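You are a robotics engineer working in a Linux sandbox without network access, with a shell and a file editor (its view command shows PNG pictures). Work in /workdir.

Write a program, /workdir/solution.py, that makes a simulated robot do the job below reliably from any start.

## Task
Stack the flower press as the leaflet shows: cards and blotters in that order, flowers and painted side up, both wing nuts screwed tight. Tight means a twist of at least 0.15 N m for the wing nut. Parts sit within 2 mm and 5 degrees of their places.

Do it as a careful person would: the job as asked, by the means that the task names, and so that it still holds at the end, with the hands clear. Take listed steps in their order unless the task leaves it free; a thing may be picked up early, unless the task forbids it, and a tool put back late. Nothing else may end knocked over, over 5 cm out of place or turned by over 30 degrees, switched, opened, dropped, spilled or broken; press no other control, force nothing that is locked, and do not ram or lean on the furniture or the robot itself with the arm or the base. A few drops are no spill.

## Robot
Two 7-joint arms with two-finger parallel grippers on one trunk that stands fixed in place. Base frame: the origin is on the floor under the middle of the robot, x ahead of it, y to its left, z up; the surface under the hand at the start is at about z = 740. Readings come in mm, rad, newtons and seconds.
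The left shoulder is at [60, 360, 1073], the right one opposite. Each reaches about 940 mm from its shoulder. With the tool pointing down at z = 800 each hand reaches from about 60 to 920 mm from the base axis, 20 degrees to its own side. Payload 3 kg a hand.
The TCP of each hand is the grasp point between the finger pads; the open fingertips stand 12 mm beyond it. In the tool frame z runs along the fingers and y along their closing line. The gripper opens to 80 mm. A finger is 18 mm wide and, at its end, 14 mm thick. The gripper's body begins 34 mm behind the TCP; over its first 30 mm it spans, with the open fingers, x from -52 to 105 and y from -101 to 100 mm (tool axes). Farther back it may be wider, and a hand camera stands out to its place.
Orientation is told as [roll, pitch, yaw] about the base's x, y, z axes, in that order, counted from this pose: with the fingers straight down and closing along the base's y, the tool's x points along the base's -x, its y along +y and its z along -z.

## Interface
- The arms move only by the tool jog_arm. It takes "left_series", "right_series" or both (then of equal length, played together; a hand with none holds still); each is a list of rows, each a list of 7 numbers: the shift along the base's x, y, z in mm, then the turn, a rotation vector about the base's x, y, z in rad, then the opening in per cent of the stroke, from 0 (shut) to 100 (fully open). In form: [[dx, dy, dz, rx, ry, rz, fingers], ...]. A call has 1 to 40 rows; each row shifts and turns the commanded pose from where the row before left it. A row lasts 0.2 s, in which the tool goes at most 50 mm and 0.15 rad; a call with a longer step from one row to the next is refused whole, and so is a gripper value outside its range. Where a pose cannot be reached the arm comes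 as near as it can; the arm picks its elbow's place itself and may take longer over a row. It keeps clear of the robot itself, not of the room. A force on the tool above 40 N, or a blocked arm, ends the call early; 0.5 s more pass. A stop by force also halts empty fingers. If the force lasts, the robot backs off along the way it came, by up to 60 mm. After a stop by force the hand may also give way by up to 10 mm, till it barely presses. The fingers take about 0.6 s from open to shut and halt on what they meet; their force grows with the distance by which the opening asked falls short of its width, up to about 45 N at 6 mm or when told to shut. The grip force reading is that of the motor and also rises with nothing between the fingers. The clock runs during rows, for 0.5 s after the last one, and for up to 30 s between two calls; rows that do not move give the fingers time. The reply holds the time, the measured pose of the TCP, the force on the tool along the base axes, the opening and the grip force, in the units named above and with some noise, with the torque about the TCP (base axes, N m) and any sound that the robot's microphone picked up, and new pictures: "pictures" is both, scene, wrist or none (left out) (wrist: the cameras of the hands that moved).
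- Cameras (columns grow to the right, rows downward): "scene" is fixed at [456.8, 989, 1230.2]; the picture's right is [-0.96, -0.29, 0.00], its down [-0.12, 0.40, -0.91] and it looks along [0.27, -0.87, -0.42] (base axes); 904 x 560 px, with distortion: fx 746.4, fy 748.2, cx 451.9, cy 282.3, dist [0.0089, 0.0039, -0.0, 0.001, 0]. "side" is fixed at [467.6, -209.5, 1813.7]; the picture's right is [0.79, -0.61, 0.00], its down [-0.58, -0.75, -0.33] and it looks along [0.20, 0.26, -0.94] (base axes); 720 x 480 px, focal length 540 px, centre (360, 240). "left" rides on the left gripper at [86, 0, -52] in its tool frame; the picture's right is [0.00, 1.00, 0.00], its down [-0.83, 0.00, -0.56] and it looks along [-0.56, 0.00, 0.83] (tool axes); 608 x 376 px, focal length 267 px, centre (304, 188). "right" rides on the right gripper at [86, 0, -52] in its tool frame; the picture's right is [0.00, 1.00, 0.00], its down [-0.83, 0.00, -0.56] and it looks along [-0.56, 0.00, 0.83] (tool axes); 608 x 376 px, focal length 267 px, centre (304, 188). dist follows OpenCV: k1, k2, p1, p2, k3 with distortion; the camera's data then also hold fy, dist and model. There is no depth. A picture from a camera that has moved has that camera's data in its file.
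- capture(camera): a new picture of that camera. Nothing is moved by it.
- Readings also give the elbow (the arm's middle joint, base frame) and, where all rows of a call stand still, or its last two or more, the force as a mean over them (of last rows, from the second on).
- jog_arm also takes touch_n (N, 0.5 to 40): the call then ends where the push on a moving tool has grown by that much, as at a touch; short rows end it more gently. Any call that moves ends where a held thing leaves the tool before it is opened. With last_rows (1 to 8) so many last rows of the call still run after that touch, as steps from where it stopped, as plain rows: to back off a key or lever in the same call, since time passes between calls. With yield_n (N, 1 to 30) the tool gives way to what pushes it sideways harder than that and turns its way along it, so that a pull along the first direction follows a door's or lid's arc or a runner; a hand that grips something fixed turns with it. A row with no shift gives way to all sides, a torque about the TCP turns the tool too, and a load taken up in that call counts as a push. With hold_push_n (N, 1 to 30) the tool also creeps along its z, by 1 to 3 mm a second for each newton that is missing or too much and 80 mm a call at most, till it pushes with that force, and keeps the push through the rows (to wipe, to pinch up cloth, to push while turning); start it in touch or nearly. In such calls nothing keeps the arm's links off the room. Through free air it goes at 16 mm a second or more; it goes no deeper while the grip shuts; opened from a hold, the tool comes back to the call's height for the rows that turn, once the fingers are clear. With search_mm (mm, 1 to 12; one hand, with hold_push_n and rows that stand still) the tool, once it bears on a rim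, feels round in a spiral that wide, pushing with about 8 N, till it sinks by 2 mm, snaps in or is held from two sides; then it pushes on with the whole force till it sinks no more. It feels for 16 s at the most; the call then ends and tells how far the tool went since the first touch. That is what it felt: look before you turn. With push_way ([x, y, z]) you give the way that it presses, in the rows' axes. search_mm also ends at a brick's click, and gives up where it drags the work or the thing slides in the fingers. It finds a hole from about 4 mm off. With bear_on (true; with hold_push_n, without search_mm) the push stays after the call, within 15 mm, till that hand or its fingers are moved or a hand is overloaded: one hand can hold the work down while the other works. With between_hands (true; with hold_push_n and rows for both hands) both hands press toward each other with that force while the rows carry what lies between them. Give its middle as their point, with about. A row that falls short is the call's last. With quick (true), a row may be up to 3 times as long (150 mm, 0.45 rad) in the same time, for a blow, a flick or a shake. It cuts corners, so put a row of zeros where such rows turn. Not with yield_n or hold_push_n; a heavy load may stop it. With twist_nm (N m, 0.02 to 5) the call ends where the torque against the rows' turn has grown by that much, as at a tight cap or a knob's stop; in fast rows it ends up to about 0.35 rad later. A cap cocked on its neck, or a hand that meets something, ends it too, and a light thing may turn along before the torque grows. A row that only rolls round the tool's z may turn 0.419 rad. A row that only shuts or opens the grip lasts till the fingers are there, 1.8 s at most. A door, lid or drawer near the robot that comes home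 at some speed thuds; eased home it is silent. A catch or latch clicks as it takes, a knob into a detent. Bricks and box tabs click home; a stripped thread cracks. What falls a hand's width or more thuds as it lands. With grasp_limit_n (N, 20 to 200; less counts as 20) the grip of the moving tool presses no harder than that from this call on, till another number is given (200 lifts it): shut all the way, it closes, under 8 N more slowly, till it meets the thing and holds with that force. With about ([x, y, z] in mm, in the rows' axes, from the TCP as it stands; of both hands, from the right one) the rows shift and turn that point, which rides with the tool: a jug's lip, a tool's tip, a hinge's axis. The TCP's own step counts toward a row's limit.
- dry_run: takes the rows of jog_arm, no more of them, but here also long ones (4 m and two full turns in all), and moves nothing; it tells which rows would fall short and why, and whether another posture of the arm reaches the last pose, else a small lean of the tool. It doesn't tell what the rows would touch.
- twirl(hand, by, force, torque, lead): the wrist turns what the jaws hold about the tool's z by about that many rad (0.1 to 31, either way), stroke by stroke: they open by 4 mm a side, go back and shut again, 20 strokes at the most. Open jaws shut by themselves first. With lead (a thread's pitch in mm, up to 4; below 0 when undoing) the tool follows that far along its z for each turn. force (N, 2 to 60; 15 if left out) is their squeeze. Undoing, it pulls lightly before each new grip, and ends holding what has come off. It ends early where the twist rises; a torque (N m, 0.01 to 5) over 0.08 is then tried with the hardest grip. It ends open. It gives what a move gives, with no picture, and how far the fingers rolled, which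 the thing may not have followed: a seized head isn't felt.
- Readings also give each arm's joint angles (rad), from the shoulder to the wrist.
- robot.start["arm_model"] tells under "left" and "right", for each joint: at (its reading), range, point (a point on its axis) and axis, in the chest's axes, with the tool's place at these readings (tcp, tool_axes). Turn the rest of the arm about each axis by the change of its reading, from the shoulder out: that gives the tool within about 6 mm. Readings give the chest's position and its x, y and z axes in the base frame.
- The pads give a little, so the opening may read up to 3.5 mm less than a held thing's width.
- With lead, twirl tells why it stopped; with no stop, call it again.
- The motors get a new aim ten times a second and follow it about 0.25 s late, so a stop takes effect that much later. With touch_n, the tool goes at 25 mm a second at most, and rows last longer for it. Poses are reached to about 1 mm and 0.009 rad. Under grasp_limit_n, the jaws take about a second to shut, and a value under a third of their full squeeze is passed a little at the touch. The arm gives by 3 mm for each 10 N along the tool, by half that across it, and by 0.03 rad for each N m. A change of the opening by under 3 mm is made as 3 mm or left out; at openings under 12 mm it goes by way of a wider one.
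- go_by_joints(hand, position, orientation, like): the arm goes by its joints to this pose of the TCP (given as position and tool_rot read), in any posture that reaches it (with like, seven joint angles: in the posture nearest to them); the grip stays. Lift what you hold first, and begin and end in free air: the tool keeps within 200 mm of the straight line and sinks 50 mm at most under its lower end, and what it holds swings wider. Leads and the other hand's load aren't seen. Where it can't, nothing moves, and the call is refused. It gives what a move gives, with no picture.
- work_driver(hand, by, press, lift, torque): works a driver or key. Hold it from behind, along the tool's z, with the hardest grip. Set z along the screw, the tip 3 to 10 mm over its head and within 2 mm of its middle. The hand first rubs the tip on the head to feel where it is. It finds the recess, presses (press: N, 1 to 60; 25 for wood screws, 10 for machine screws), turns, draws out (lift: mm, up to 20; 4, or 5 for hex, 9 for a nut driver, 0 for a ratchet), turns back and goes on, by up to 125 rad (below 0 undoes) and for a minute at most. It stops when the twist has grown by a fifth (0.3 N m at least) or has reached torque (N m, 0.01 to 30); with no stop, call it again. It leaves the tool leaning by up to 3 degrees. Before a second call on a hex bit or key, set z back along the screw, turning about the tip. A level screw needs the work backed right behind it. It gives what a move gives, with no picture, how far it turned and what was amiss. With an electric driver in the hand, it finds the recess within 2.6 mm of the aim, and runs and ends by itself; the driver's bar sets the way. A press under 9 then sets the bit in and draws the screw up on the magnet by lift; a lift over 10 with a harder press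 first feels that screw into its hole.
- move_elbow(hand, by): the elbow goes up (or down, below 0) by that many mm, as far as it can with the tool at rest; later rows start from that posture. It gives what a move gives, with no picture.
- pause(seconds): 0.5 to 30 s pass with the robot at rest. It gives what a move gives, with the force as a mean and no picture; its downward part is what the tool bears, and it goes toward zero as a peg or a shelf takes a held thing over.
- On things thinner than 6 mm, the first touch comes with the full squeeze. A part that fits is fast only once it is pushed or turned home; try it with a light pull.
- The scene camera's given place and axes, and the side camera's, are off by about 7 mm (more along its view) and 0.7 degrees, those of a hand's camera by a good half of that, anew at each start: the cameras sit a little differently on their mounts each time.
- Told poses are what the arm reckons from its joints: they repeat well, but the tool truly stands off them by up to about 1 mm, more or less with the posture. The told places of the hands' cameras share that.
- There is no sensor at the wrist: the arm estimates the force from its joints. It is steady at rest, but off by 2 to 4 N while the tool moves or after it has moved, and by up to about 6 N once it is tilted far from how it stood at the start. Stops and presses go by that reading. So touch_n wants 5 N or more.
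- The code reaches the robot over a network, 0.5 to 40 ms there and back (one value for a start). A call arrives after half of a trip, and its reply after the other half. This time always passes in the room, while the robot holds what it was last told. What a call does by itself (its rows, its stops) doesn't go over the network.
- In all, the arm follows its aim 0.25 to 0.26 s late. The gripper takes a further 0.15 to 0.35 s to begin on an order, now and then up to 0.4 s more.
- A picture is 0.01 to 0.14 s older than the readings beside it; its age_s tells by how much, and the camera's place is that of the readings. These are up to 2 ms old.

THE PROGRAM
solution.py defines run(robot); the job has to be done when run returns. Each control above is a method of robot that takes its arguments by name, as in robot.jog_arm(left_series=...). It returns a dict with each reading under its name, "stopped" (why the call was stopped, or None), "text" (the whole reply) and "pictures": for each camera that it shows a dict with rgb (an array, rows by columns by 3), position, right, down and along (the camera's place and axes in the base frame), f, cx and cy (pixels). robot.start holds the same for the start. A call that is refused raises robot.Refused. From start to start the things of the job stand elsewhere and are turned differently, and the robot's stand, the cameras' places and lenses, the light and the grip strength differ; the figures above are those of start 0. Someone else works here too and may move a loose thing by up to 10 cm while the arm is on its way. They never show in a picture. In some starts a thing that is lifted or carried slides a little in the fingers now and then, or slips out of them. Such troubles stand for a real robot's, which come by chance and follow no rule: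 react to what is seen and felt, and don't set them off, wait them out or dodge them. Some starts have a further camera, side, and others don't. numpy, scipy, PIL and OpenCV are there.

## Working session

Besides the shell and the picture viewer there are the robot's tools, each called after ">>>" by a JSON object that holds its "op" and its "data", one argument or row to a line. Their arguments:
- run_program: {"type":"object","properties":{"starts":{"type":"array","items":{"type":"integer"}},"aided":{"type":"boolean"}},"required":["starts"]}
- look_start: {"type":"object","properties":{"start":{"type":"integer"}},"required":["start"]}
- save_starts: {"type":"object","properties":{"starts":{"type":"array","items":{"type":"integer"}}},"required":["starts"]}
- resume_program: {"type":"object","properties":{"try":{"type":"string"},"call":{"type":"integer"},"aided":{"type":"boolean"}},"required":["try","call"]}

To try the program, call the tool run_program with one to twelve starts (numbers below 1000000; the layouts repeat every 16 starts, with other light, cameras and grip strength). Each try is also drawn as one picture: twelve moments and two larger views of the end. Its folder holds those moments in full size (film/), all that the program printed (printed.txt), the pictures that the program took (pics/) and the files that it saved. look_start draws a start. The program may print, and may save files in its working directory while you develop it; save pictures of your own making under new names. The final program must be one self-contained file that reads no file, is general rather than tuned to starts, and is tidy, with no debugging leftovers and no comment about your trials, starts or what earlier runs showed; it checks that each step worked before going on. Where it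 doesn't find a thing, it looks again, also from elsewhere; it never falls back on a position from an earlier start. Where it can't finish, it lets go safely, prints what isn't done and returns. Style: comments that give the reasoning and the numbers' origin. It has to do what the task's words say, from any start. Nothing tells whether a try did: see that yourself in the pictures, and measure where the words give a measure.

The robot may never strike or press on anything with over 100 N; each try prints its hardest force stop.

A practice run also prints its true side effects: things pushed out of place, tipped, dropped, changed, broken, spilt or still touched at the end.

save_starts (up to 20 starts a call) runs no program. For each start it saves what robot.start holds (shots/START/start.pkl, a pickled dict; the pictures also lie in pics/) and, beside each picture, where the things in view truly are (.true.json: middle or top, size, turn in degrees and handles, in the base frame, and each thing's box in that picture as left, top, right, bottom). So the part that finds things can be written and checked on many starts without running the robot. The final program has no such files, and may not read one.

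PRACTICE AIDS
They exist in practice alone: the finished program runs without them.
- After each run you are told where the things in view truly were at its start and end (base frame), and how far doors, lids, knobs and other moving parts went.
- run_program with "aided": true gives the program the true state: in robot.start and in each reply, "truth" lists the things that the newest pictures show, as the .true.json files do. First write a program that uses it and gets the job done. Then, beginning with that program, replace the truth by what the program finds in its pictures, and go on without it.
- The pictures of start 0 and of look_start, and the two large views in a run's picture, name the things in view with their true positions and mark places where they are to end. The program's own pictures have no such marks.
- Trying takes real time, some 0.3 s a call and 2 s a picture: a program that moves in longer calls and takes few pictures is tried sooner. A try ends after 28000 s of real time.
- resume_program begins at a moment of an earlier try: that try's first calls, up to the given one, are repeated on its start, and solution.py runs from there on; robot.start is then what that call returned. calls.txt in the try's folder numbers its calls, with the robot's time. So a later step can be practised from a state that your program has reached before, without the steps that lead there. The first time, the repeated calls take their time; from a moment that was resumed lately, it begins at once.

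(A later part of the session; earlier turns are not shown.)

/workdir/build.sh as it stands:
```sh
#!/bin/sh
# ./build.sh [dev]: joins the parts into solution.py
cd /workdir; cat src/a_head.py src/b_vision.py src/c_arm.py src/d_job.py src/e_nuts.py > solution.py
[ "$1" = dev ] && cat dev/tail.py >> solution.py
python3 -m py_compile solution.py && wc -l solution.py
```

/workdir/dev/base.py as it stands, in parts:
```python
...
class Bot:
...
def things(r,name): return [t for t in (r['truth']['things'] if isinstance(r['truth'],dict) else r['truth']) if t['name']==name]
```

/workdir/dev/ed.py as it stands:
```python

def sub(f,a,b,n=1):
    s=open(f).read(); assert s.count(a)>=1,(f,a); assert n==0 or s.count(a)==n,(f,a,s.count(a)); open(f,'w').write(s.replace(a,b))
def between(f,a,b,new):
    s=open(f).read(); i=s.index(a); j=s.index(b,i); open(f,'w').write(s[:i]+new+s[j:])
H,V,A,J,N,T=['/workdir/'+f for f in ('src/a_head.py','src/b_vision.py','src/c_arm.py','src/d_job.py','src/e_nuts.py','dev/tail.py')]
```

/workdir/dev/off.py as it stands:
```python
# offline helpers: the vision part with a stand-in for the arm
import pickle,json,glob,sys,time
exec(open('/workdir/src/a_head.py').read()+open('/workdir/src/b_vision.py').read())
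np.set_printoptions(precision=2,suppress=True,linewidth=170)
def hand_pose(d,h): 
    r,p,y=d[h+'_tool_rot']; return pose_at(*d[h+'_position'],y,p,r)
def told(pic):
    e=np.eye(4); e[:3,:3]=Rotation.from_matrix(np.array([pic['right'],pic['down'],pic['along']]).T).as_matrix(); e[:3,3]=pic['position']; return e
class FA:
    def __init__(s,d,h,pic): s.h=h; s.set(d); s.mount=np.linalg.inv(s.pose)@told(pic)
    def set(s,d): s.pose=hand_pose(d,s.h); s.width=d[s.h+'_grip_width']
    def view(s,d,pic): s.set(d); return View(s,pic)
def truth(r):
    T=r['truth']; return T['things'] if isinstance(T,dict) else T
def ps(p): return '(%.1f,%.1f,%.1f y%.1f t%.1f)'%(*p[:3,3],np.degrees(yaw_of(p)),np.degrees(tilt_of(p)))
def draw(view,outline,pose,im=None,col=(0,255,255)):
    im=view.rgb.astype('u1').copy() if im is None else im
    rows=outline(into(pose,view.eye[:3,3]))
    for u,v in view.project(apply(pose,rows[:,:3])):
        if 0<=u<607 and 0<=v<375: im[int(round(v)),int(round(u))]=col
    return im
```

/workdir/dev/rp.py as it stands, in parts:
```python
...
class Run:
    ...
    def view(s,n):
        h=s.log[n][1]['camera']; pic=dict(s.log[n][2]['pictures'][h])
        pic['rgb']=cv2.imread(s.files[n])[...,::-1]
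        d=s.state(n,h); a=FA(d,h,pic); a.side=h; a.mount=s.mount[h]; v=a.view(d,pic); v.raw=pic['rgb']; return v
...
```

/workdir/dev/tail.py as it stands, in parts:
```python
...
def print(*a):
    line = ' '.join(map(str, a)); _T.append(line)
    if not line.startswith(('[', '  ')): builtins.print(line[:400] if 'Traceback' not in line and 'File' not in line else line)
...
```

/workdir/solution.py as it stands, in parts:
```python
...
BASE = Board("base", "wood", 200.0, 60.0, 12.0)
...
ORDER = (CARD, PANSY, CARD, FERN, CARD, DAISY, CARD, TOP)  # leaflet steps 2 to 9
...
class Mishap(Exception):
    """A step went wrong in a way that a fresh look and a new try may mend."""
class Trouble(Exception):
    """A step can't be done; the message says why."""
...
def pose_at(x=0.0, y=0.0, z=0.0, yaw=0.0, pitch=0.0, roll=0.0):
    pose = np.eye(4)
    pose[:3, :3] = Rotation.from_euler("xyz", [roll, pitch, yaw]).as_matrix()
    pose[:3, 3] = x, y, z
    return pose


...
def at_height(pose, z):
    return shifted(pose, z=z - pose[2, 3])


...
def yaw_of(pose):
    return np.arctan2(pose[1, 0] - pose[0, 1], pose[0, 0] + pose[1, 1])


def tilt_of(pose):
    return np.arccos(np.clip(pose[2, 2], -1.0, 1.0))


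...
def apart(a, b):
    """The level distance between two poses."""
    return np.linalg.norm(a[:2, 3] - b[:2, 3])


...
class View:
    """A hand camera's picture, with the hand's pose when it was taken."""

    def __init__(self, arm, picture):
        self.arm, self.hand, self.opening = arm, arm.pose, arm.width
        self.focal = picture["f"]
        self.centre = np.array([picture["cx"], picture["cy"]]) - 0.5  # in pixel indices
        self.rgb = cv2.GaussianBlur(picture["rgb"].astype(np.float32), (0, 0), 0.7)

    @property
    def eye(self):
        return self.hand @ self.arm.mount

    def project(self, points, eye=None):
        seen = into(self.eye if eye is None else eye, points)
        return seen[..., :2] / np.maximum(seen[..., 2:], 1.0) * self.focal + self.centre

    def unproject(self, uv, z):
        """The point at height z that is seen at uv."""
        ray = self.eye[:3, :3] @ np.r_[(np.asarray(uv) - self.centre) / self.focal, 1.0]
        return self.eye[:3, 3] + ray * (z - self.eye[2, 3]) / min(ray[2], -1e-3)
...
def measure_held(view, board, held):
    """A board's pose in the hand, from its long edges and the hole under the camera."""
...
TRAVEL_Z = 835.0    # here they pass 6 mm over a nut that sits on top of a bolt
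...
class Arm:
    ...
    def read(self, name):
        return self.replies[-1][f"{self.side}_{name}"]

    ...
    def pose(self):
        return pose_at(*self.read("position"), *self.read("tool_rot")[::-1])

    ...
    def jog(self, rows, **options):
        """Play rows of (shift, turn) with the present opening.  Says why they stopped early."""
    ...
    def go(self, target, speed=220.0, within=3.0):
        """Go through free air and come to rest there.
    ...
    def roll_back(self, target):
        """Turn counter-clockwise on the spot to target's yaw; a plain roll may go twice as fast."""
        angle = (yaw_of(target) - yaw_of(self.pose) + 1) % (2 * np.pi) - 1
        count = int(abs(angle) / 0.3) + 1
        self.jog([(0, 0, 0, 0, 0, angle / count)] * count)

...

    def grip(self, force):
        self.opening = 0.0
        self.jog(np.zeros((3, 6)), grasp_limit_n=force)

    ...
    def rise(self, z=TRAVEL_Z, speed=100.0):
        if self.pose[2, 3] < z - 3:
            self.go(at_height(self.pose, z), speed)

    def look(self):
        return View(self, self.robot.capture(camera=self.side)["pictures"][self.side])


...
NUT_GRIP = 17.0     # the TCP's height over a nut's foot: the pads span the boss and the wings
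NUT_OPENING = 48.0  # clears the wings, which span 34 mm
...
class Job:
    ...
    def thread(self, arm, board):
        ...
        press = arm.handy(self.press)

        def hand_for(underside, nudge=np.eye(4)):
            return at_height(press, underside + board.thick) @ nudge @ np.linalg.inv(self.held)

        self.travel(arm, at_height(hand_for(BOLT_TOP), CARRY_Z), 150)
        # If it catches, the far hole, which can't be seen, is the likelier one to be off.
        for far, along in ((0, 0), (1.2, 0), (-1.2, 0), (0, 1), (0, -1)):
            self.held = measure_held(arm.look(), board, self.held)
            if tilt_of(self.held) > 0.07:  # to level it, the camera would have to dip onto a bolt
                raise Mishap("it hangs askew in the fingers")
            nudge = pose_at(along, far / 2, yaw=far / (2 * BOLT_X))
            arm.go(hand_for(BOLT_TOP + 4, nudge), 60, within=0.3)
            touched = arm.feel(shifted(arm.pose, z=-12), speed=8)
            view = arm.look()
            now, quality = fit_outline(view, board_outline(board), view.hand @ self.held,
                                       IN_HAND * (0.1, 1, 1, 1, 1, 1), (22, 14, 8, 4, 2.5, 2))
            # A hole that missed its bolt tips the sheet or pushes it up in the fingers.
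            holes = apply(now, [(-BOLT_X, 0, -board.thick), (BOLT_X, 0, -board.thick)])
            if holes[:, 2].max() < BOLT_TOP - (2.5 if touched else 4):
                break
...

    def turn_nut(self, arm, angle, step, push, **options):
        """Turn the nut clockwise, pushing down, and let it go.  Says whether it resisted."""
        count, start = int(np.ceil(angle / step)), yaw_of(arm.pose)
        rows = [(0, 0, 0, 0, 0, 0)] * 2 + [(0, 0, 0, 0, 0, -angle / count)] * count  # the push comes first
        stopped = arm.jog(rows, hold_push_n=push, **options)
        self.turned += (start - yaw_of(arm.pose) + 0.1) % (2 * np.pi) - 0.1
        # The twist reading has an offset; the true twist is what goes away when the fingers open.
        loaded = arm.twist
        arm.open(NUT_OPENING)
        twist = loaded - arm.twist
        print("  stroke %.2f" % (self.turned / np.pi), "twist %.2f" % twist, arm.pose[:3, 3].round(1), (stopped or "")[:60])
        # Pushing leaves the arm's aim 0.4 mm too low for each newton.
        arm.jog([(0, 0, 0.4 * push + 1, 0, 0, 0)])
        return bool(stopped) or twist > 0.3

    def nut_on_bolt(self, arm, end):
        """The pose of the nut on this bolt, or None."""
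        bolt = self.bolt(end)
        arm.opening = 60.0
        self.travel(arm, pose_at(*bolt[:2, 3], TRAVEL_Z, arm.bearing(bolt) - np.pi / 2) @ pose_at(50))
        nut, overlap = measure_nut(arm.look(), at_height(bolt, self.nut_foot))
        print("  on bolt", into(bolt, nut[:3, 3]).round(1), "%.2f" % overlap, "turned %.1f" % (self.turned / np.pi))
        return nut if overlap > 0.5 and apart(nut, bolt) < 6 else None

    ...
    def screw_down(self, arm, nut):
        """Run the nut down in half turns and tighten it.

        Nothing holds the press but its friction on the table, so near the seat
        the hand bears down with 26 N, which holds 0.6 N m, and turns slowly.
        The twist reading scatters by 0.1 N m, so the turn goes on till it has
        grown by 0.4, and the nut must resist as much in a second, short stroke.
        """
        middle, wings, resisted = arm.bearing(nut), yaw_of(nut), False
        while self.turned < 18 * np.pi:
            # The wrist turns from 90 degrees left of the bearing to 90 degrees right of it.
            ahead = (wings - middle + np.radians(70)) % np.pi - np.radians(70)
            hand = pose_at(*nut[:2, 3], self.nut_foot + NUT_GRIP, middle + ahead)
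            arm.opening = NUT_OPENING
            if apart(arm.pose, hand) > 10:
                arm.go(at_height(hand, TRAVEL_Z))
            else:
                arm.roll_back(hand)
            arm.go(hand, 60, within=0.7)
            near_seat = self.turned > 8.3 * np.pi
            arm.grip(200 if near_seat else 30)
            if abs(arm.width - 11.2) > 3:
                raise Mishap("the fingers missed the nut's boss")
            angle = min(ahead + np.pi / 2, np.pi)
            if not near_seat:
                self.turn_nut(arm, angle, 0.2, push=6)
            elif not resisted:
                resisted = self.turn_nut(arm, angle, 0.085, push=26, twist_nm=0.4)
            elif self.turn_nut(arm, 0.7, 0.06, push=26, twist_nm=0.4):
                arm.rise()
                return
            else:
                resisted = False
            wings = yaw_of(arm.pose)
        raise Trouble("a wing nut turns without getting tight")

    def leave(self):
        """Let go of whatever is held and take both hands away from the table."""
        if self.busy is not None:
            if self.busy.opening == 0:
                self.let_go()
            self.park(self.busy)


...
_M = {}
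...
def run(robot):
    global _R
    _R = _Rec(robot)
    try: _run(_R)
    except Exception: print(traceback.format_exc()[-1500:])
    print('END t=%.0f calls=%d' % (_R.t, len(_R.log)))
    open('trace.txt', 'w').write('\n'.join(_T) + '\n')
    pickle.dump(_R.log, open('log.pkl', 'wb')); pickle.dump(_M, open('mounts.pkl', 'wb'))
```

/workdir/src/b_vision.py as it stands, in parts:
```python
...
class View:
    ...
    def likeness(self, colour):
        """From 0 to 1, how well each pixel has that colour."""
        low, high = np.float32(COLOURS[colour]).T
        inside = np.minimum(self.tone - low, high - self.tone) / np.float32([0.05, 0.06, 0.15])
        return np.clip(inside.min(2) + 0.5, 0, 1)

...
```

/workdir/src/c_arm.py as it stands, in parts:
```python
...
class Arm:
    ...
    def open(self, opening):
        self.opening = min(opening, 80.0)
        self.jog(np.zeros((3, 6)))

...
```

```bash
cd /workdir/dev && cat > calls.py <<'E'
import pickle,sys,numpy as np
L=pickle.load(open('/workdir/runs/%s/log.pkl'%sys.argv[1],'rb'))
want=sys.argv[4:] 
for n in range(int(sys.argv[2]),min(int(sys.argv[3]),len(L))):
    name,kw,r=L[n]; T=r.get('truth') or []; T=T['things'] if isinstance(T,dict) else T
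    tr=[(t['centre'],t['yaw'],t['tilt']) for t in T if any(w in t['name'] for w in want)]
    if name!='jog_arm': print(n,name,tr); continue
    h='left' if 'left_series' in kw else 'right'; s=np.array(kw[h+'_series'])
    print(n,h[0],len(s),s[:,:6].sum(0).round(1)[[0,1,2,5]].tolist(),int(s[-1,6]),[v for k,v in kw.items() if 'series' not in k],r[h+'_position'],r[h+'_tool_rot'][2],'F',r[h+'_contact_force'],'tw',r[h+'_wrist_torque'][2],'w',r[h+'_grip_width'],(r['stopped'] or '')[:18],str(tr).replace('.0','')[1:-1])
E
python3 calls.py 017_start19 312 362 base | cut -c1-210
```

```text
312 l 2 [0.5, 0.4, 0.5, -0.0] 60 [] [727.4, 134.4, 806.0] 1.25 F [2.8, -1.0, -0.1] tw 0.13 w 47.9  ([647, 124, 768], 7, 0)
313 l 2 [-0.4, -0.3, -0.6, -0.0] 60 [] [727.0, 134.4, 805.2] 1.239 F [1.0, -1.5, 0.6] tw 0.19 w 47.9  ([647, 124, 768], 7, 0)
314 l 2 [-0.0, -0.3, 0.2, 0.0] 60 [] [727.0, 134.3, 805.2] 1.247 F [2.3, -0.9, 0.8] tw 0.12 w 47.9  ([647, 124, 768], 7, 0)
315 l 3 [0.0, 0.0, 0.0, 0.0] 0 [30] [727.4, 134.0, 805.2] 1.247 F [-1.6, -0.7, -1.3] tw 0.18 w 10.6  ([646, 124, 768], 7, 0)
316 l 18 [0.0, 0.0, 0.0, -3.1] 0 [6] [727.7, 134.8, 804.7] -1.89 F [0.0, 0.8, 4.1] tw 0.13 w 10.6  ([646, 124, 768], 7, 0)
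317 l 3 [0.0, 0.0, 0.0, 0.0] 60 [] [727.6, 134.7, 804.7] -1.89 F [-0.2, -2.4, 1.0] tw 0.15 w 47.6  ([646, 124, 768], 7, 0)
318 l 1 [0.0, 0.0, 3.4, 0.0] 60 [] [726.6, 133.9, 804.7] -1.892 F [0.5, 1.0, -0.5] tw 0.17 w 47.6  ([646, 124, 768], 7, 0)
319 l 11 [0.0, 0.0, 0.0, 3.1] 60 [] [726.6, 133.3, 804.7] 1.251 F [1.7, -0.5, -0.5] tw 0.15 w 47.6  ([646, 124, 768], 7, 0)
320 l 2 [0.4, 0.8, 0.2, -0.0] 60 [] [727.6, 134.1, 804.6] 1.248 F [0.9, -0.4, 1.2] tw 0.17 w 47.6  ([646, 124, 768], 7, 0)
321 l 3 [0.0, 0.0, 0.0, 0.0] 0 [200] [727.4, 134.8, 804.6] 1.248 F [1.5, -0.5, 1.8] tw 0.17 w 10.4  ([646, 124, 768], 7, 0)
322 l 39 [0.0, 0.0, 0.0, -3.1] 0 [26, 0.4] [729.8, 134.1, 804.1] -1.89 F [-4.1, 2.1, 26.2] tw 0.04 w 10.4  ([648, 129, 768], 4, 0)
323 l 3 [0.0, 0.0, 0.0, 0.0] 60 [] [730.0, 134.2, 804.2] -1.89 F [-0.6, -1.9, 1.8] tw 0.08 w 47.6  ([648, 129, 768], 4, 0)
324 l 1 [0.0, 0.0, 11.4, 0.0] 60 [] [727.2, 134.4, 800.3] -1.89 F [0.0, -0.1, 1.3] tw 0.1 w 47.6  ([648, 129, 768], 4, 0)
325 l 11 [0.0, 0.0, 0.0, 3.1] 60 [] [726.9, 134.4, 800.2] 1.25 F [1.3, -0.4, 1.1] tw 0.04 w 47.6  ([648, 129, 768], 4, 0)
326 l 2 [0.1, -0.3, 4.2, 0.0] 60 [] [727.4, 134.9, 804.5] 1.253 F [1.5, 0.1, 1.2] tw 0.1 w 47.6  ([648, 129, 768], 4, 0)
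327 l 2 [-0.4, -0.8, -0.1, -0.0] 60 [] [727.4, 133.1, 804.3] 1.251 F [1.2, 1.2, 1.6] tw 0.1 w 47.6  ([648, 129, 768], 4, 0)
328 l 2 [-0.4, 1.0, 0.1, 0.0] 60 [] [726.6, 134.1, 804.3] 1.251 F [0.0, 0.7, 0.8] tw 0.11 w 47.6  ([648, 129, 768], 4, 0)
329 l 3 [0.0, 0.0, 0.0, 0.0] 0 [200] [726.8, 134.0, 804.5] 1.253 F [2.6, 0.0, 1.1] tw 0.11 w 10.6  ([645, 130, 768], 4, 0)
330 l 39 [0.0, 0.0, 0.0, -3.1] 0 [26, 0.4] [730.6, 136.5, 803.6] -1.883 F [-0.4, 4.9, 27.5] tw -0.02 w 10.6  ([648, 136, 768], -1, 0)
331 l 3 [0.0, 0.0, 0.0, 0.0] 60 [] [730.7, 137.0, 803.7] -1.883 F [0.5, -1.3, 1.8] tw 0.04 w 47.6  ([648, 136, 768], 0, 0)
332 l 1 [0.0, 0.0, 11.4, 0.0] 60 [] [727.2, 134.2, 800.2] -1.883 F [0.1, -2.1, 1.6] tw 0.1 w 47.6  ([648, 136, 768], 0, 0)
333 l 11 [0.0, 0.0, 0.0, 3.1] 60 [] [726.8, 133.8, 800.5] 1.258 F [1.9, -0.5, -0.7] tw 0.1 w 47.6  ([648, 136, 768], 0, 0)
334 l 2 [0.2, 0.3, 3.4, 0.0] 60 [] [726.9, 135.4, 803.6] 1.253 F [-0.3, 0.2, 2.3] tw 0.1 w 47.6  ([648, 136, 768], 0, 0)
335 l 2 [0.1, -1.3, 0.3, 0.0] 60 [] [727.5, 133.5, 804.2] 1.262 F [1.0, -0.7, 1.8] tw 0.06 w 47.6  ([648, 136, 768], 0, 0)
336 l 2 [-0.5, 0.6, -0.3, -0.0] 60 [] [726.5, 134.0, 803.2] 1.26 F [1.3, -0.3, 0.2] tw 0.04 w 47.6  ([648, 136, 768], 0, 0)
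337 l 2 [0.5, 0.1, 0.7, -0.0] 60 [] [726.7, 134.2, 804.1] 1.253 F [0.2, 0.5, -0.6] tw 0.06 w 47.6  ([648, 136, 768], 0, 0)
338 l 3 [0.0, 0.0, 0.0, 0.0] 0 [200] [726.8, 134.1, 804.3] 1.253 F [0.1, -0.6, 1.3] tw 0.14 w 10.6  ([646, 137, 768], 0, 0)
339 l 39 [0.0, 0.0, 0.0, -3.1] 0 [26, 0.4] [733.4, 138.0, 803.1] -1.875 F [4.2, 8.4, 24.8] tw 0.14 w 10.6  ([652, 151, 768], -11, 0)
340 l 3 [0.0, 0.0, 0.0, 0.0] 60 [] [733.6, 138.1, 803.1] -1.872 F [1.6, -1.0, 1.0] tw -0.03 w 47.6  ([652, 151, 768], -11, 0)
341 l 1 [0.0, 0.0, 11.4, 0.0] 60 [] [726.9, 134.5, 799.4] -1.883 F [1.5, 0.4, 1.7] tw 0.01 w 47.6  ([652, 151, 768], -11, 0)
342 l 11 [0.0, 0.0, 0.0, 3.1] 60 [] [727.1, 135.3, 799.3] 1.262 F [3.2, 2.3, 3.8] tw 0.11 w 47.6  ([651, 151, 768], -10, 0)
343 l 2 [-0.1, -1.2, 4.1, -0.0] 60 [] [727.4, 132.9, 801.9] 1.253 F [2.5, 0.6, -1.2] tw 0.2 w 47.6  ([651, 151, 768], -10, 0)
344 l 2 [-0.4, 1.2, 1.5, 0.0] 60 [] [726.7, 133.7, 804.1] 1.262 F [0.5, 0.1, 0.7] tw 0.2 w 47.6  ([651, 151, 768], -10, 0)
345 l 2 [0.3, 0.4, -0.7, -0.0] 60 [] [726.4, 134.2, 803.0] 1.253 F [0.2, -0.8, 0.6] tw 0.18 w 47.6  ([651, 151, 768], -10, 0)
346 l 2 [0.6, -0.1, 0.4, 0.0] 60 [] [727.3, 134.1, 803.5] 1.262 F [-0.1, -0.5, 1.3] tw 0.15 w 47.6  ([651, 151, 768], -10, 0)
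347 l 3 [0.0, 0.0, 0.0, 0.0] 0 [200] [727.6, 134.0, 804.0] 1.262 F [1.3, -0.9, 1.8] tw 0.2 w 10.6  ([648, 152, 768], -10, 0)
348 l 39 [0.0, 0.0, 0.0, -3.1] 0 [26, 0.4] [733.3, 136.2, 803.0] -0.761 F [-1.1, -0.3, 1.7] tw 0.24 w 10.9 stopped in row 27  ([665, 177, 768], -31, 0)
349 l 3 [0.0, 0.0, 0.0, 0.0] 60 [] [733.5, 136.6, 802.5] -0.765 F [0.9, -1.0, 2.1] tw 0.1 w 47.9  ([665, 178, 768], -31, 0)
350 l 1 [0.0, 0.0, 11.4, 0.0] 60 [] [733.5, 136.9, 814.2] -0.765 F [0.2, -0.1, 0.3] tw 0.03 w 47.9  ([665, 178, 768], -31, 0)
351 l 1 [0.0, 0.0, 0.0, 0.0] 60 [] [733.6, 136.7, 814.2] -0.765 F [-0.2, -0.2, 0.5] tw 0.03 w 47.9  ([665, 178, 768], -31, 0)
352 l 3 [-6.6, -2.6, -10.8, -0.0] 60 [] [727.4, 133.8, 802.5] -0.766 F [1.5, 0.4, 0.3] tw 0.19 w 47.9  ([665, 178, 768], -31, 0)
353 l 2 [-0.4, 0.3, 0.9, 0.0] 60 [] [727.1, 134.6, 803.9] -0.766 F [1.3, -1.9, -0.8] tw 0.12 w 47.9  ([665, 178, 768], -31, 0)
354 l 3 [0.0, 0.0, 0.0, 0.0] 0 [200] [727.1, 134.8, 804.3] -0.763 F [1.2, -1.0, 0.8] tw 0.23 w 10.9  ([664, 178, 768], -35, 0)
355 l 14 [0.0, 0.0, 0.0, -0.7] 0 [26, 0.4] [731.0, 133.5, 802.9] -1.154 F [0.0, 0.3, 1.6] tw 0.2 w 10.9 stopped in row 10  ([681, 192, 769], -50, 0)
356 l 3 [0.0, 0.0, 0.0, 0.0] 60 [] [732.1, 134.3, 802.4] -1.154 F [1.8, -2.3, -0.4] tw 0.17 w 47.9  ([681, 193, 768], -50, 0)
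357 l 1 [0.0, 0.0, 11.4, 0.0] 60 [] [731.7, 134.3, 812.9] -1.154 F [0.9, -1.7, -0.4] tw 0.01 w 47.9  ([681, 193, 768], -50, 0)
358 l 3 [0.0, 0.0, 22.1, 0.0] 60 [] [731.9, 134.0, 835.6] -1.154 F [0.2, -0.3, -0.8] tw 0.12 w 47.9  ([681, 193, 768], -50, 0)
359 l 11 [-96.1, -16.3, -0.6, 1.3] 87 [] [636.5, 118.2, 834.5] 0.18 F [-0.1, -0.8, 2.1] tw 0.17 w 70.0  ([681, 193, 768], -50, 0)
360 capture [([681.0, 193.0, 768.0], -50.0, 0)]
361 l 6 [-61.9, 1.1, 165.5, -0.2] 100 [] [573.5, 119.1, 1000.3] -0.005 F [0.0, 0.6, 0.0] tw 0.18 w 79.8  ([681, 193, 768], -50, 0)
```

```bash
cd /workdir && cat > dev/e7.py <<'E'
def run(robot):
    b=Bot(robot); h='left'
    def J(rows,tag,**kw):
        r=b.last=robot.jog_arm(left_series=[[float(x) for x in w] for w in rows],**kw); t=things(r,'press base')
        print(tag,r['left_position'],r['left_tool_rot'],'F',r['left_contact_force'],r.get('left_mean force'),'tw',r['left_wrist_torque'][2],t and (t[0]['centre'],t[0]['yaw']),(r['stopped'] or '')[:20])
    Z=[0]*7
    J([Z]*3,'still')
    u=np.array([.947,-.32])
    J([Z]*6,'push',hold_push_n=26)
    J([Z]*6,'push',hold_push_n=26)
    for k in range(5):
        J([[*-u,0,0,0,0,0]]+[Z]*4,'in %d'%(k+1),hold_push_n=26)
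    J([[*u,0,0,0,0,0]]*2+[Z]*4,'in 3',hold_push_n=26)
    for k in range(4): J([[0,0,0,0,0,-.08,0]]*10+[Z]*3,'turn',hold_push_n=26)
    J([Z[:6]+[60]]*3,'open')
    J([[0,0,17,0,0,0,60]]+[Z[:6]+[60]]*2,'up')
E
cat dev/base.py dev/e7.py > solution.py; sed -n '320,324p' runs/017_start19/calls.txt
```

```text
320 556.7 s jog_arm
321 558.5 s jog_arm
322 566.9 s jog_arm
323 569.5 s jog_arm
324 570.2 s jog_arm
```

>>> {"op": "resume_program", "data": {
  "try": "017_start19",
  "call": 321,
  "aided": true
}}

```text
start 19: the program ran to its end; ended at 589 s after 15 calls; force stops 0; side effects: none; picture: runs/018_start19/film.png
truly, at the start (base frame, mm): press base middle [686.0, 160.0, 768.0], turned 11.0 degrees; press card middle [548.0, 383.0, 756.0], turned -80.0 degrees; pansy blotter middle [725.0, -198.0, 755.0], turned -83.0 degrees; press card middle [632.0, 399.0, 756.0], turned -79.0 degrees; fern blotter middle [554.0, -214.0, 755.0], turned -84.0 degrees; press card middle [717.0, 416.0, 756.0], turned -78.0 degrees; daisy blotter middle [639.0, -206.0, 755.0], turned -86.0 degrees; press card middle [801.0, 433.0, 756.0], turned -77.0 degrees; top board middle [811.0, -190.0, 759.0], turned -85.0 degrees; wing nut middle [692.0, 39.0, 750.0], turned 98.0 degrees; wing nut middle [530.0, 159.0, 750.0], turned -83.0 degrees; drying rest middle [682.0, -202.0, 747.0], turned -85.0 degrees; drying rest middle [675.0, 408.0, 747.0], turned -79.0 degrees
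truly, at the end (base frame, mm): press base middle [647.0, 124.0, 768.0], turned 7.0 degrees; press card middle [648.0, 124.0, 754.0], turned 7.0 degrees; pansy blotter middle [648.0, 124.0, 757.0], turned -173.0 degrees; press card middle [648.0, 124.0, 761.0], turned 7.0 degrees; fern blotter middle [648.0, 124.0, 764.0], turned -173.0 degrees; press card middle [648.0, 124.0, 768.0], turned 7.0 degrees; daisy blotter middle [648.0, 124.0, 771.0], turned -173.0 degrees; press card middle [647.0, 124.0, 775.0], turned 7.0 degrees; top board middle [648.0, 124.0, 782.0], turned -173.0 degrees; wing nut middle [729.0, 134.0, 798.0], turned -89.0 degrees; wing nut middle [530.0, 159.0, 750.0], turned -83.0 degrees; drying rest middle [675.0, 408.0, 747.0], turned -79.0 degrees; leaflet middle [1037.0, 73.0, 873.0], turned -96.0 degrees; drying rest middle [682.0, -202.0, 747.0], turned -85.0 degrees
still [727.4, 134.8, 804.8] [-0.002, 0.0, 1.247] F [1.6, -0.5, 1.8] [1.55, -0.48, 1.78] tw 0.17 ([646.0, 124.0, 768.0], 7.0) 
push [727.9, 134.7, 804.8] [-0.002, 0.0, 1.247] F [-9.2, 3.3, 25.8] [-7.68, 2.83, 21.71] tw 0.16 ([647.0, 124.0, 769.0], 7.0) 
push [728.2, 134.6, 804.7] [-0.005, -0.002, 1.248] F [-5.4, 2.5, 23.5] [-8.65, 3.44, 25.96] tw 0.18 ([647.0, 124.0, 768.0], 7.0) 
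in 1 [728.4, 134.5, 804.7] [-0.005, -0.002, 1.248] F [-6.3, 2.2, 25.6] [-6.5, 2.3, 25.62] tw 0.16 ([647.0, 124.0, 768.0], 7.0) 
in 2 [728.4, 134.5, 804.6] [-0.007, -0.002, 1.248] F [-3.0, 1.5, 26.1] [-2.96, 1.62, 25.99] tw 0.15 ([647.0, 124.0, 768.0], 7.0) 
in 3 [728.4, 134.4, 804.6] [-0.009, 0.0, 1.248] F [-0.8, 0.0, 25.3] [-0.83, 0.04, 25.3] tw 0.16 ([647.0, 124.0, 768.0], 7.0) 
in 4 [728.4, 134.4, 804.6] [-0.014, 0.0, 1.248] F [2.5, -0.6, 25.6] [2.68, -0.7, 25.46] tw 0.17 ([647.0, 124.0, 768.0], 7.0) 
in 5 [728.4, 134.5, 804.6] [-0.016, 0.0, 1.248] F [4.0, -2.0, 26.6] [4.32, -2.07, 25.88] tw 0.17 ([647.0, 124.0, 768.0], 7.0) 
in 3 [728.4, 134.4, 804.6] [-0.014, 0.0, 1.248] F [-1.5, 0.3, 25.1] [-2.08, 0.48, 26.21] tw 0.15 ([647.0, 124.0, 768.0], 7.0) 
turn [728.6, 134.3, 804.4] [-0.011, -0.009, 0.45] F [-4.0, 0.4, 25.8] [-4.08, 0.35, 25.86] tw 0.11 ([647.0, 124.0, 768.0], 7.0) 
turn [728.7, 134.2, 804.3] [0.0, -0.016, -0.347] F [-1.6, 2.3, 25.9] [-1.66, 2.21, 25.76] tw 0.14 ([647.0, 124.0, 768.0], 7.0) 
turn [728.6, 134.1, 804.0] [0.007, -0.01, -1.15] F [-2.3, -0.6, 28.2] [-2.12, -0.49, 27.06] tw 0.09 ([647.0, 124.0, 768.0], 7.0) 
turn [728.6, 134.1, 803.9] [0.013, -0.002, -1.944] F [0.0, 1.5, 26.7] [0.48, 1.13, 25.73] tw 0.12 ([647.0, 124.0, 768.0], 7.0) 
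open [728.7, 134.0, 804.0] [0.011, -0.002, -1.944] F [1.0, 0.3, 0.4] [1.6, 0.41, 0.37] tw 0.17 ([647.0, 124.0, 768.0], 7.0) 
up [724.7, 135.3, 804.2] [-0.001, -0.004, -1.944] F [0.9, -1.9, -0.7] [1.07, -1.82, -0.39] tw 0.07 ([647.0, 124.0, 768.0], 7.0)
```

```bash
cd /workdir && python3 - <<'E'
exec(open('/workdir/dev/ed.py').read())
sub(A,'''    @property
    def twist(self):
        return self.read("wrist_torque")[2]
''','''    @property
    def force(self):
        return np.array(self.read("contact_force"))
''')
sub(A,'''    def grip(self, force):''','''    def bear_down(self, push):
        """Press straight down on what is held.

        The arm gives at its joints, so a push comes with an outward shove of a
        third of it, enough to slide the press.  Drawing the aim back takes
        that away, by 3 N for each mm.
        """
        idle, bearing = self.force, self.bearing(self.pose)
        shove = -push / 3 * np.array([np.cos(bearing), np.sin(bearing)])
        for _ in range(4):
            self.jog([(*shove / 3 / 3, 0, 0, 0, 0)] * 3 + [(0,) * 6] * 3, hold_push_n=push)
            shove = (self.force - idle)[:2]
            if np.linalg.norm(shove) < 2.5:
                break

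    def grip(self, force):''')
between(N,'    def turn_nut','    def nut_on_bolt','''    def turn_nut(self, arm, angle, step, push, **options):
        """Turn the nut clockwise, pushing down, and let it go.  Says whether it resisted."""
        if push > 10:
            arm.bear_down(push)
        count, start = int(np.ceil(angle / step)), yaw_of(arm.pose)
        stopped = arm.jog([(0, 0, 0, 0, 0, -angle / count)] * count, hold_push_n=push, **options)
        self.turned += (start - yaw_of(arm.pose) + 0.1) % (2 * np.pi) - 0.1
        print("  stroke %.2f" % (self.turned / np.pi), arm.pose[:3, 3].round(1), arm.force, (stopped or "")[:40])
        arm.open(NUT_OPENING)
        arm.jog([(0, 0, 0.85 * push, 0, 0, 0)])  # pushing has left the arm's aim that much too low
        return bool(stopped)

''')
between(N,'        """Run the nut down in half turns','    def leave','''        """Run the nut down in half turns and tighten it.

        Nothing holds the press but its friction on the table, so near the seat
        the hand bears down with 26 N, which holds 0.5 N m, and turns slowly
        till the twist has grown by 0.27 N m.  That reading scatters by 0.1 N m,
        so short strokes follow, and three more of them must end the same way.
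        """
        middle, wings, stops = arm.bearing(nut), yaw_of(nut), 0
        while self.turned < 18 * np.pi:
            # The wrist turns from 90 degrees left of the bearing to 90 degrees right of it.
            ahead = (wings - middle + np.radians(70)) % np.pi - np.radians(70)
            hand = pose_at(*nut[:2, 3], self.nut_foot + NUT_GRIP, middle + ahead)
            arm.opening = NUT_OPENING
            if apart(arm.pose, hand) > 10:
                arm.go(at_height(hand, TRAVEL_Z))
            else:
                arm.roll_back(hand)
            arm.go(hand, 60, within=0.7)
            near_seat = self.turned > 8.3 * np.pi
            arm.grip(200 if near_seat else 30)
            if abs(arm.width - 11.2) > 3:
                raise Mishap("the fingers missed the nut's boss")
            angle, step = (0.6, 0.06) if stops else (min(ahead + np.pi / 2, np.pi), 0.08)
            if near_seat:
                resisted = self.turn_nut(arm, angle, step, push=26, twist_nm=0.27)
            else:
                resisted = self.turn_nut(arm, angle, 0.2, push=6)
            stops = stops + 1 if resisted else max(stops - 1, 0)
            if stops == 4:
                arm.rise()
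                return
            wings = yaw_of(arm.pose) + 0.08 * resisted  # a tight nut lags behind the soft pads
        raise Trouble("a wing nut turns without getting tight")

''')
sub(J,'''            self.held = measure_held(arm.look(), board, self.held)
            if tilt_of(self.held) > 0.07:''','''            held = measure_held(arm.look(), board, self.held)
            if held is None:
                raise Mishap("it can't be measured in the hand")
            self.held = held
            if tilt_of(self.held) > 0.07:''')
s=open(T).read()
s=s.replace('''def run(robot):
    global _R''','''_S = []; _retry = Job.retry
def _snap(j, what, step, *a):
    import copy
    _S.append(dict(call=len(_R.log) - 1, what=what, busy=j.busy and j.busy.side, arms=[(x.mount, x.opening) for x in j.arms],
                   state=copy.deepcopy({k: v for k, v in vars(j).items() if k not in ('left', 'right', 'arms', 'busy', 'sheets', 'stack')}),
                   sheets=[(b.name, p) for b, p in j.sheets], stack=len(j.stack)))
    print('[%d t%.0f] STEP %s' % (len(_R.log) - 1, _R.t, what))
    return _retry(j, what, step, *a)
Job.retry = _snap
def _restore(robot, S):
    start = dict(robot.start)
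    for side in ('left', 'right'):
        r = robot.capture(camera=side); start.setdefault('pictures', {})[side] = r['pictures'][side]
    robot.start = start
    j = Job(robot); vars(j).update(S['state']); j.busy = S['busy'] and getattr(j, S['busy'])
    for x, (m, o) in zip(j.arms, S['arms']): x.mount, x.opening = m, o; _M[x.side] = m
    j.sheets = [[[b for b in ORDER if b.name == n][0], p] for n, p in S['sheets']]; j.stack = [BASE, *ORDER][:S['stack']]
    return j
def run(robot):
    global _R''')
s=s.replace("pickle.dump(_M, open('mounts.pkl', 'wb'))","pickle.dump(_M, open('mounts.pkl', 'wb')); pickle.dump(_S, open('snaps.pkl', 'wb'))")
open(T,'w').write(s)
E
./build.sh dev; cat >> solution.py <<'E'
def _run(robot):
    j=_restore(robot,dict(state=dict(turned=8.95*np.pi),busy='left',arms=[(np.eye(4),48)]*2,sheets=[],stack=9))
    j.screw_down(j.left,pose_at(727,134.1,787.5,1.248))
    robot.capture(camera='left')
E
```

```text
1605 solution.py
```

>>> {"op": "resume_program", "data": {
  "try": "017_start19",
  "call": 320,
  "aided": true
}}

```text
start 19: the program ran to its end; ended at 681 s after 71 calls; force stops 0; side effects: none; picture: runs/019_start19/film.png
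truly, at the start (base frame, mm): press base middle [686.0, 160.0, 768.0], turned 11.0 degrees; press card middle [548.0, 383.0, 756.0], turned -80.0 degrees; pansy blotter middle [725.0, -198.0, 755.0], turned -83.0 degrees; press card middle [632.0, 399.0, 756.0], turned -79.0 degrees; fern blotter middle [554.0, -214.0, 755.0], turned -84.0 degrees; press card middle [717.0, 416.0, 756.0], turned -78.0 degrees; daisy blotter middle [639.0, -206.0, 755.0], turned -86.0 degrees; press card middle [801.0, 433.0, 756.0], turned -77.0 degrees; top board middle [811.0, -190.0, 759.0], turned -85.0 degrees; wing nut middle [692.0, 39.0, 750.0], turned 98.0 degrees; wing nut middle [530.0, 159.0, 750.0], turned -83.0 degrees; drying rest middle [682.0, -202.0, 747.0], turned -85.0 degrees; drying rest middle [675.0, 408.0, 747.0], turned -79.0 degrees
truly, at the end (base frame, mm): press base middle [647.0, 124.0, 768.0], turned 8.0 degrees; press card middle [647.0, 124.0, 754.0], turned 8.0 degrees; pansy blotter middle [647.0, 124.0, 757.0], turned -173.0 degrees; press card middle [647.0, 124.0, 761.0], turned 8.0 degrees; fern blotter middle [647.0, 124.0, 764.0], turned -172.0 degrees; press card middle [647.0, 124.0, 768.0], turned 8.0 degrees; daisy blotter middle [648.0, 124.0, 771.0], turned -173.0 degrees; press card middle [646.0, 124.0, 775.0], turned 8.0 degrees; top board middle [648.0, 124.0, 782.0], turned -173.0 degrees; wing nut middle [728.0, 134.0, 797.0], turned -153.0 degrees; wing nut middle [530.0, 159.0, 750.0], turned -83.0 degrees; drying rest middle [675.0, 408.0, 747.0], turned -79.0 degrees; leaflet middle [1037.0, 73.0, 873.0], turned -96.0 degrees; drying rest middle [682.0, -202.0, 747.0], turned -85.0 degrees
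END t=681 calls=72
```

```bash
cd /workdir/dev && python3 calls.py 019_start19 3 72 base nut | grep -v "\] 60 \[\]\|capture" | sed 's/(\[530, 159, 750\], -83, 0)//' | cut -c1-200
```

```text
5 l 3 [0.0, 0.0, 0.0, 0.0] 0 [200] [727.1, 134.4, 804.9] 1.25 F [1.0, -0.6, 1.1] tw 0.08 w 10.4  ([646, 124, 768], 7, 0), ([727, 135, 798], 94, 0), 
6 l 6 [-2.7, 0.9, 0.0, 0.0] 0 [26] [727.1, 134.4, 804.8] 1.25 F [-4.1, 2.2, 26.0] tw 0.07 w 10.4  ([646, 124, 768], 7, 0), ([727, 135, 798], 94, 0), 
7 l 6 [-1.7, 0.9, 0.0, 0.0] 0 [26] [727.1, 134.4, 804.8] 1.25 F [2.0, -0.3, 25.7] tw 0.08 w 10.4  ([646, 124, 768], 7, 0), ([727, 135, 798], 93, 0), 
8 l 40 [0.0, 0.0, 0.0, -3.1] 0 [26, 0.27] [727.0, 134.2, 804.0] -1.887 F [3.5, -2.8, 26.2] tw 0.08 w 10.4  ([646, 124, 768], 7, 0), ([727, 134, 798], -86, 0), 
16 l 3 [0.0, 0.0, 0.0, 0.0] 0 [200] [727.9, 134.3, 804.4] 1.253 F [0.4, 0.2, -0.2] tw 0.24 w 10.4  ([646, 125, 768], 7, 0), ([728, 135, 798], -86, 0), 
17 l 6 [-2.7, 0.9, 0.0, 0.0] 0 [26] [727.8, 134.3, 804.2] 1.253 F [-3.3, 1.2, 26.6] tw 0.22 w 10.4  ([646, 125, 768], 7, 0), ([728, 135, 798], -86, 0), 
18 l 6 [-1.2, 0.3, 0.0, 0.0] 0 [26] [727.8, 134.2, 804.2] 1.253 F [0.3, 0.6, 27.0] tw 0.22 w 10.6  ([646, 125, 768], 7, 0), ([728, 135, 798], -87, 0), 
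19 l 40 [0.0, 0.0, 0.0, -3.1] 0 [26, 0.27] [728.1, 134.6, 803.6] -1.888 F [2.3, 1.1, 24.1] tw 0.27 w 10.4  ([646, 125, 768], 7, 0), ([728, 134, 797], 94, 0), 
26 l 3 [0.0, 0.0, 0.0, 0.0] 0 [200] [727.0, 133.7, 804.3] 1.253 F [1.5, -1.6, 0.1] tw 0.11 w 10.6  ([645, 125, 768], 7, 0), ([727, 134, 797], 94, 0), 
27 l 6 [-2.7, 0.9, 0.0, 0.0] 0 [26] [727.0, 133.7, 804.2] 1.253 F [-4.0, 0.6, 26.1] tw 0.14 w 10.6  ([645, 125, 768], 7, 0), ([727, 134, 797], 94, 0), 
28 l 6 [-1.8, 0.7, 0.0, 0.0] 0 [26] [727.0, 133.7, 804.2] 1.253 F [-0.5, -0.1, 26.7] tw 0.14 w 10.6  ([646, 125, 768], 7, 0), ([727, 134, 797], 94, 0), 
29 l 6 [-0.7, 0.5, 0.0, 0.0] 0 [26] [726.9, 133.7, 804.1] 1.253 F [3.1, -0.9, 27.2] tw 0.13 w 10.6  ([645, 125, 768], 7, 0), ([727, 134, 797], 93, 0), 
30 l 40 [0.0, 0.0, 0.0, -3.1] 0 [26, 0.27] [726.9, 134.7, 803.1] -1.887 F [3.4, -0.8, 26.6] tw 0.12 w 10.4  ([645, 125, 768], 7, 0), ([727, 134, 797], -87, 0), 
36 l 3 [0.0, 0.0, 0.0, 0.0] 0 [200] [726.8, 134.0, 803.9] 1.253 F [1.7, -0.4, 0.5] tw 0.13 w 10.4  ([645, 125, 768], 7, 0), ([727, 135, 797], -87, 0), 
37 l 6 [-2.7, 0.9, 0.0, 0.0] 0 [26] [726.9, 134.0, 803.8] 1.253 F [-3.1, 2.8, 26.2] tw 0.12 w 10.4  ([645, 125, 768], 7, 0), ([727, 135, 797], -87, 0), 
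38 l 6 [-1.6, 1.1, 0.0, 0.0] 0 [26] [726.9, 134.0, 803.8] 1.253 F [0.6, -0.2, 26.4] tw 0.13 w 10.4  ([645, 125, 768], 7, 0), ([727, 135, 797], -87, 0), 
39 l 40 [0.0, 0.0, 0.0, -3.1] 0 [26, 0.27] [727.1, 134.9, 803.1] 0.365 F [-1.0, -0.7, 5.3] tw 0.08 w 10.6 stopped in row 12  ([646, 125, 768], 7, 0), ([727, 135, 797], -137, 0), 
44 l 3 [0.0, 0.0, 0.0, 0.0] 0 [200] [726.9, 134.3, 803.2] 0.443 F [2.0, -0.2, -1.0] tw 0.11 w 10.6  ([646, 125, 768], 7, 0), ([728, 135, 797], -137, 0), 
45 l 6 [-2.7, 0.9, 0.0, 0.0] 0 [26] [727.0, 134.2, 803.1] 0.442 F [-4.3, 2.6, 25.8] tw 0.11 w 10.6  ([647, 124, 768], 7, 0), ([728, 135, 797], -137, 0), 
46 l 6 [-2.1, 0.9, 0.0, 0.0] 0 [26] [727.0, 134.2, 803.1] 0.441 F [1.3, 0.4, 25.7] tw 0.11 w 10.6  ([647, 124, 768], 7, 0), ([728, 135, 797], -137, 0), 
47 l 10 [0.0, 0.0, 0.0, -0.6] 0 [26, 0.27] [726.9, 133.8, 803.1] 0.246 F [-0.7, -0.9, 0.3] tw 0.13 w 10.6 stopped in row 4 ( ([646, 124, 768], 7, 0), ([728, 134, 797], -144, 0), 
53 l 3 [0.0, 0.0, 0.0, 0.0] 0 [200] [727.5, 133.8, 803.6] 0.325 F [1.5, 0.3, 1.9] tw 0.15 w 10.6  ([646, 124, 768], 7, 0), ([728, 134, 797], -144, 0), 
54 l 6 [-2.7, 0.9, 0.0, 0.0] 0 [26] [727.5, 133.8, 803.2] 0.321 F [-2.0, 1.8, 25.7] tw 0.1 w 10.6  ([647, 124, 768], 7, 0), ([728, 134, 797], -144, 0), 
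55 l 6 [-1.2, 0.5, 0.0, 0.0] 0 [26] [727.5, 133.8, 803.2] 0.321 F [-0.9, 0.5, 26.7] tw 0.12 w 10.6  ([647, 124, 768], 7, 0), ([728, 134, 797], -144, 0), 
56 l 10 [0.0, 0.0, 0.0, -0.6] 0 [26, 0.27] [727.5, 133.8, 803.2] 0.128 F [-0.2, 1.5, 1.6] tw 0.15 w 10.6 stopped in row 4 ( ([647, 124, 768], 7, 0), ([728, 134, 797], -151, 0), 
63 l 3 [0.0, 0.0, 0.0, 0.0] 0 [200] [726.4, 134.0, 803.2] 0.208 F [2.1, 0.1, 1.1] tw 0.05 w 10.6  ([647, 124, 768], 7, 0), ([728, 135, 797], -150, 0), 
64 l 6 [-2.7, 0.9, 0.0, 0.0] 0 [26] [726.5, 133.9, 803.1] 0.206 F [-5.4, 2.5, 26.5] tw 0.03 w 10.6  ([647, 124, 768], 8, 0), ([728, 134, 797], -150, 0), 
65 l 6 [-2.5, 0.8, 0.0, 0.0] 0 [26] [726.4, 134.0, 803.1] 0.206 F [4.9, -0.8, 25.2] tw 0.01 w 10.6  ([647, 124, 768], 8, 0), ([728, 135, 797], -150, 0), 
66 l 6 [0.9, -0.3, 0.0, 0.0] 0 [26] [726.4, 134.0, 803.0] 0.206 F [0.3, 0.1, 26.4] tw 0.03 w 10.6  ([647, 124, 768], 8, 0), ([728, 135, 797], -150, 0), 
67 l 10 [0.0, 0.0, 0.0, -0.6] 0 [26, 0.27] [726.6, 134.0, 803.1] 0.103 F [-1.5, -1.5, 1.1] tw 0.0 w 10.6 stopped in row 3 ( ([647, 124, 768], 8, 0), ([728, 134, 797], -153, 0), 
```

```bash
cd /workdir/dev && cat > t_room.py <<'E'
from rp import *
ims=[]
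for name,n in [(a.split(':')[0],int(a.split(':')[1])) for a in sys.argv[1:]]:
    v=Run(name).view(n); l=v.likeness('table'); im=v.raw.copy(); im2=im.copy(); im2[l<0.6]=im2[l<0.6]*np.array([0.3,0.3,1.0])
    ims.append(np.hstack([im,im2]))
cv2.imwrite('/tmp/a.png',np.vstack(ims)[...,::-1])
E
python3 t_room.py 017_start21:269 017_start21:296 017_start4:284; grep -A12 "^\[282" ../runs/017_start4/trace.txt | cut -c1-120
```

```text
[282 t457] measure_stack left top board (637.0,132.4,786.4 y-67.6 t0.0)
[284 t460] measure_nut (662.5,-10.6,740.0 y55.4 t0.0) q0.82
[284 t460] measure_nut (573.8,117.2,740.0 y-23.4 t0.0) q0.78
[299 t485] fetch_nut (573.8,-32.8,740.0 y-171.8 t0.0)
[302 t492] measure_nut (661.5,-10.7,740.0 y53.3 t0.0) q0.79
[318 t520] fetch_nut (781.5,139.3,740.0 y-126.5 t0.0)
[320 t524] measure_nut (781.2,139.9,740.0 y53.5 t0.0) q0.77
  nut in hand (0.0,0.0,-17.1 y0.5 t0.7) (-0.0,-0.0,-17.4 y-8.5 t10.8) (0.0,-0.0,-17.3 y-8.9 t10.1) top q0.90 hole [ 1.1 
  nut try 0 0 sunk 4.3
  stroke 1.00 twist 0.00 [606.6 209.6 809.4] 
[344 t563] measure_nut (606.0,209.3,791.9 y-103.9 t0.0) q0.81
  on bolt [ 0.9 -0.6 -5.1] 0.81 turned 1.0
  stroke 2.00 twist -0.03 [605.9 209.3 808.3] 
```

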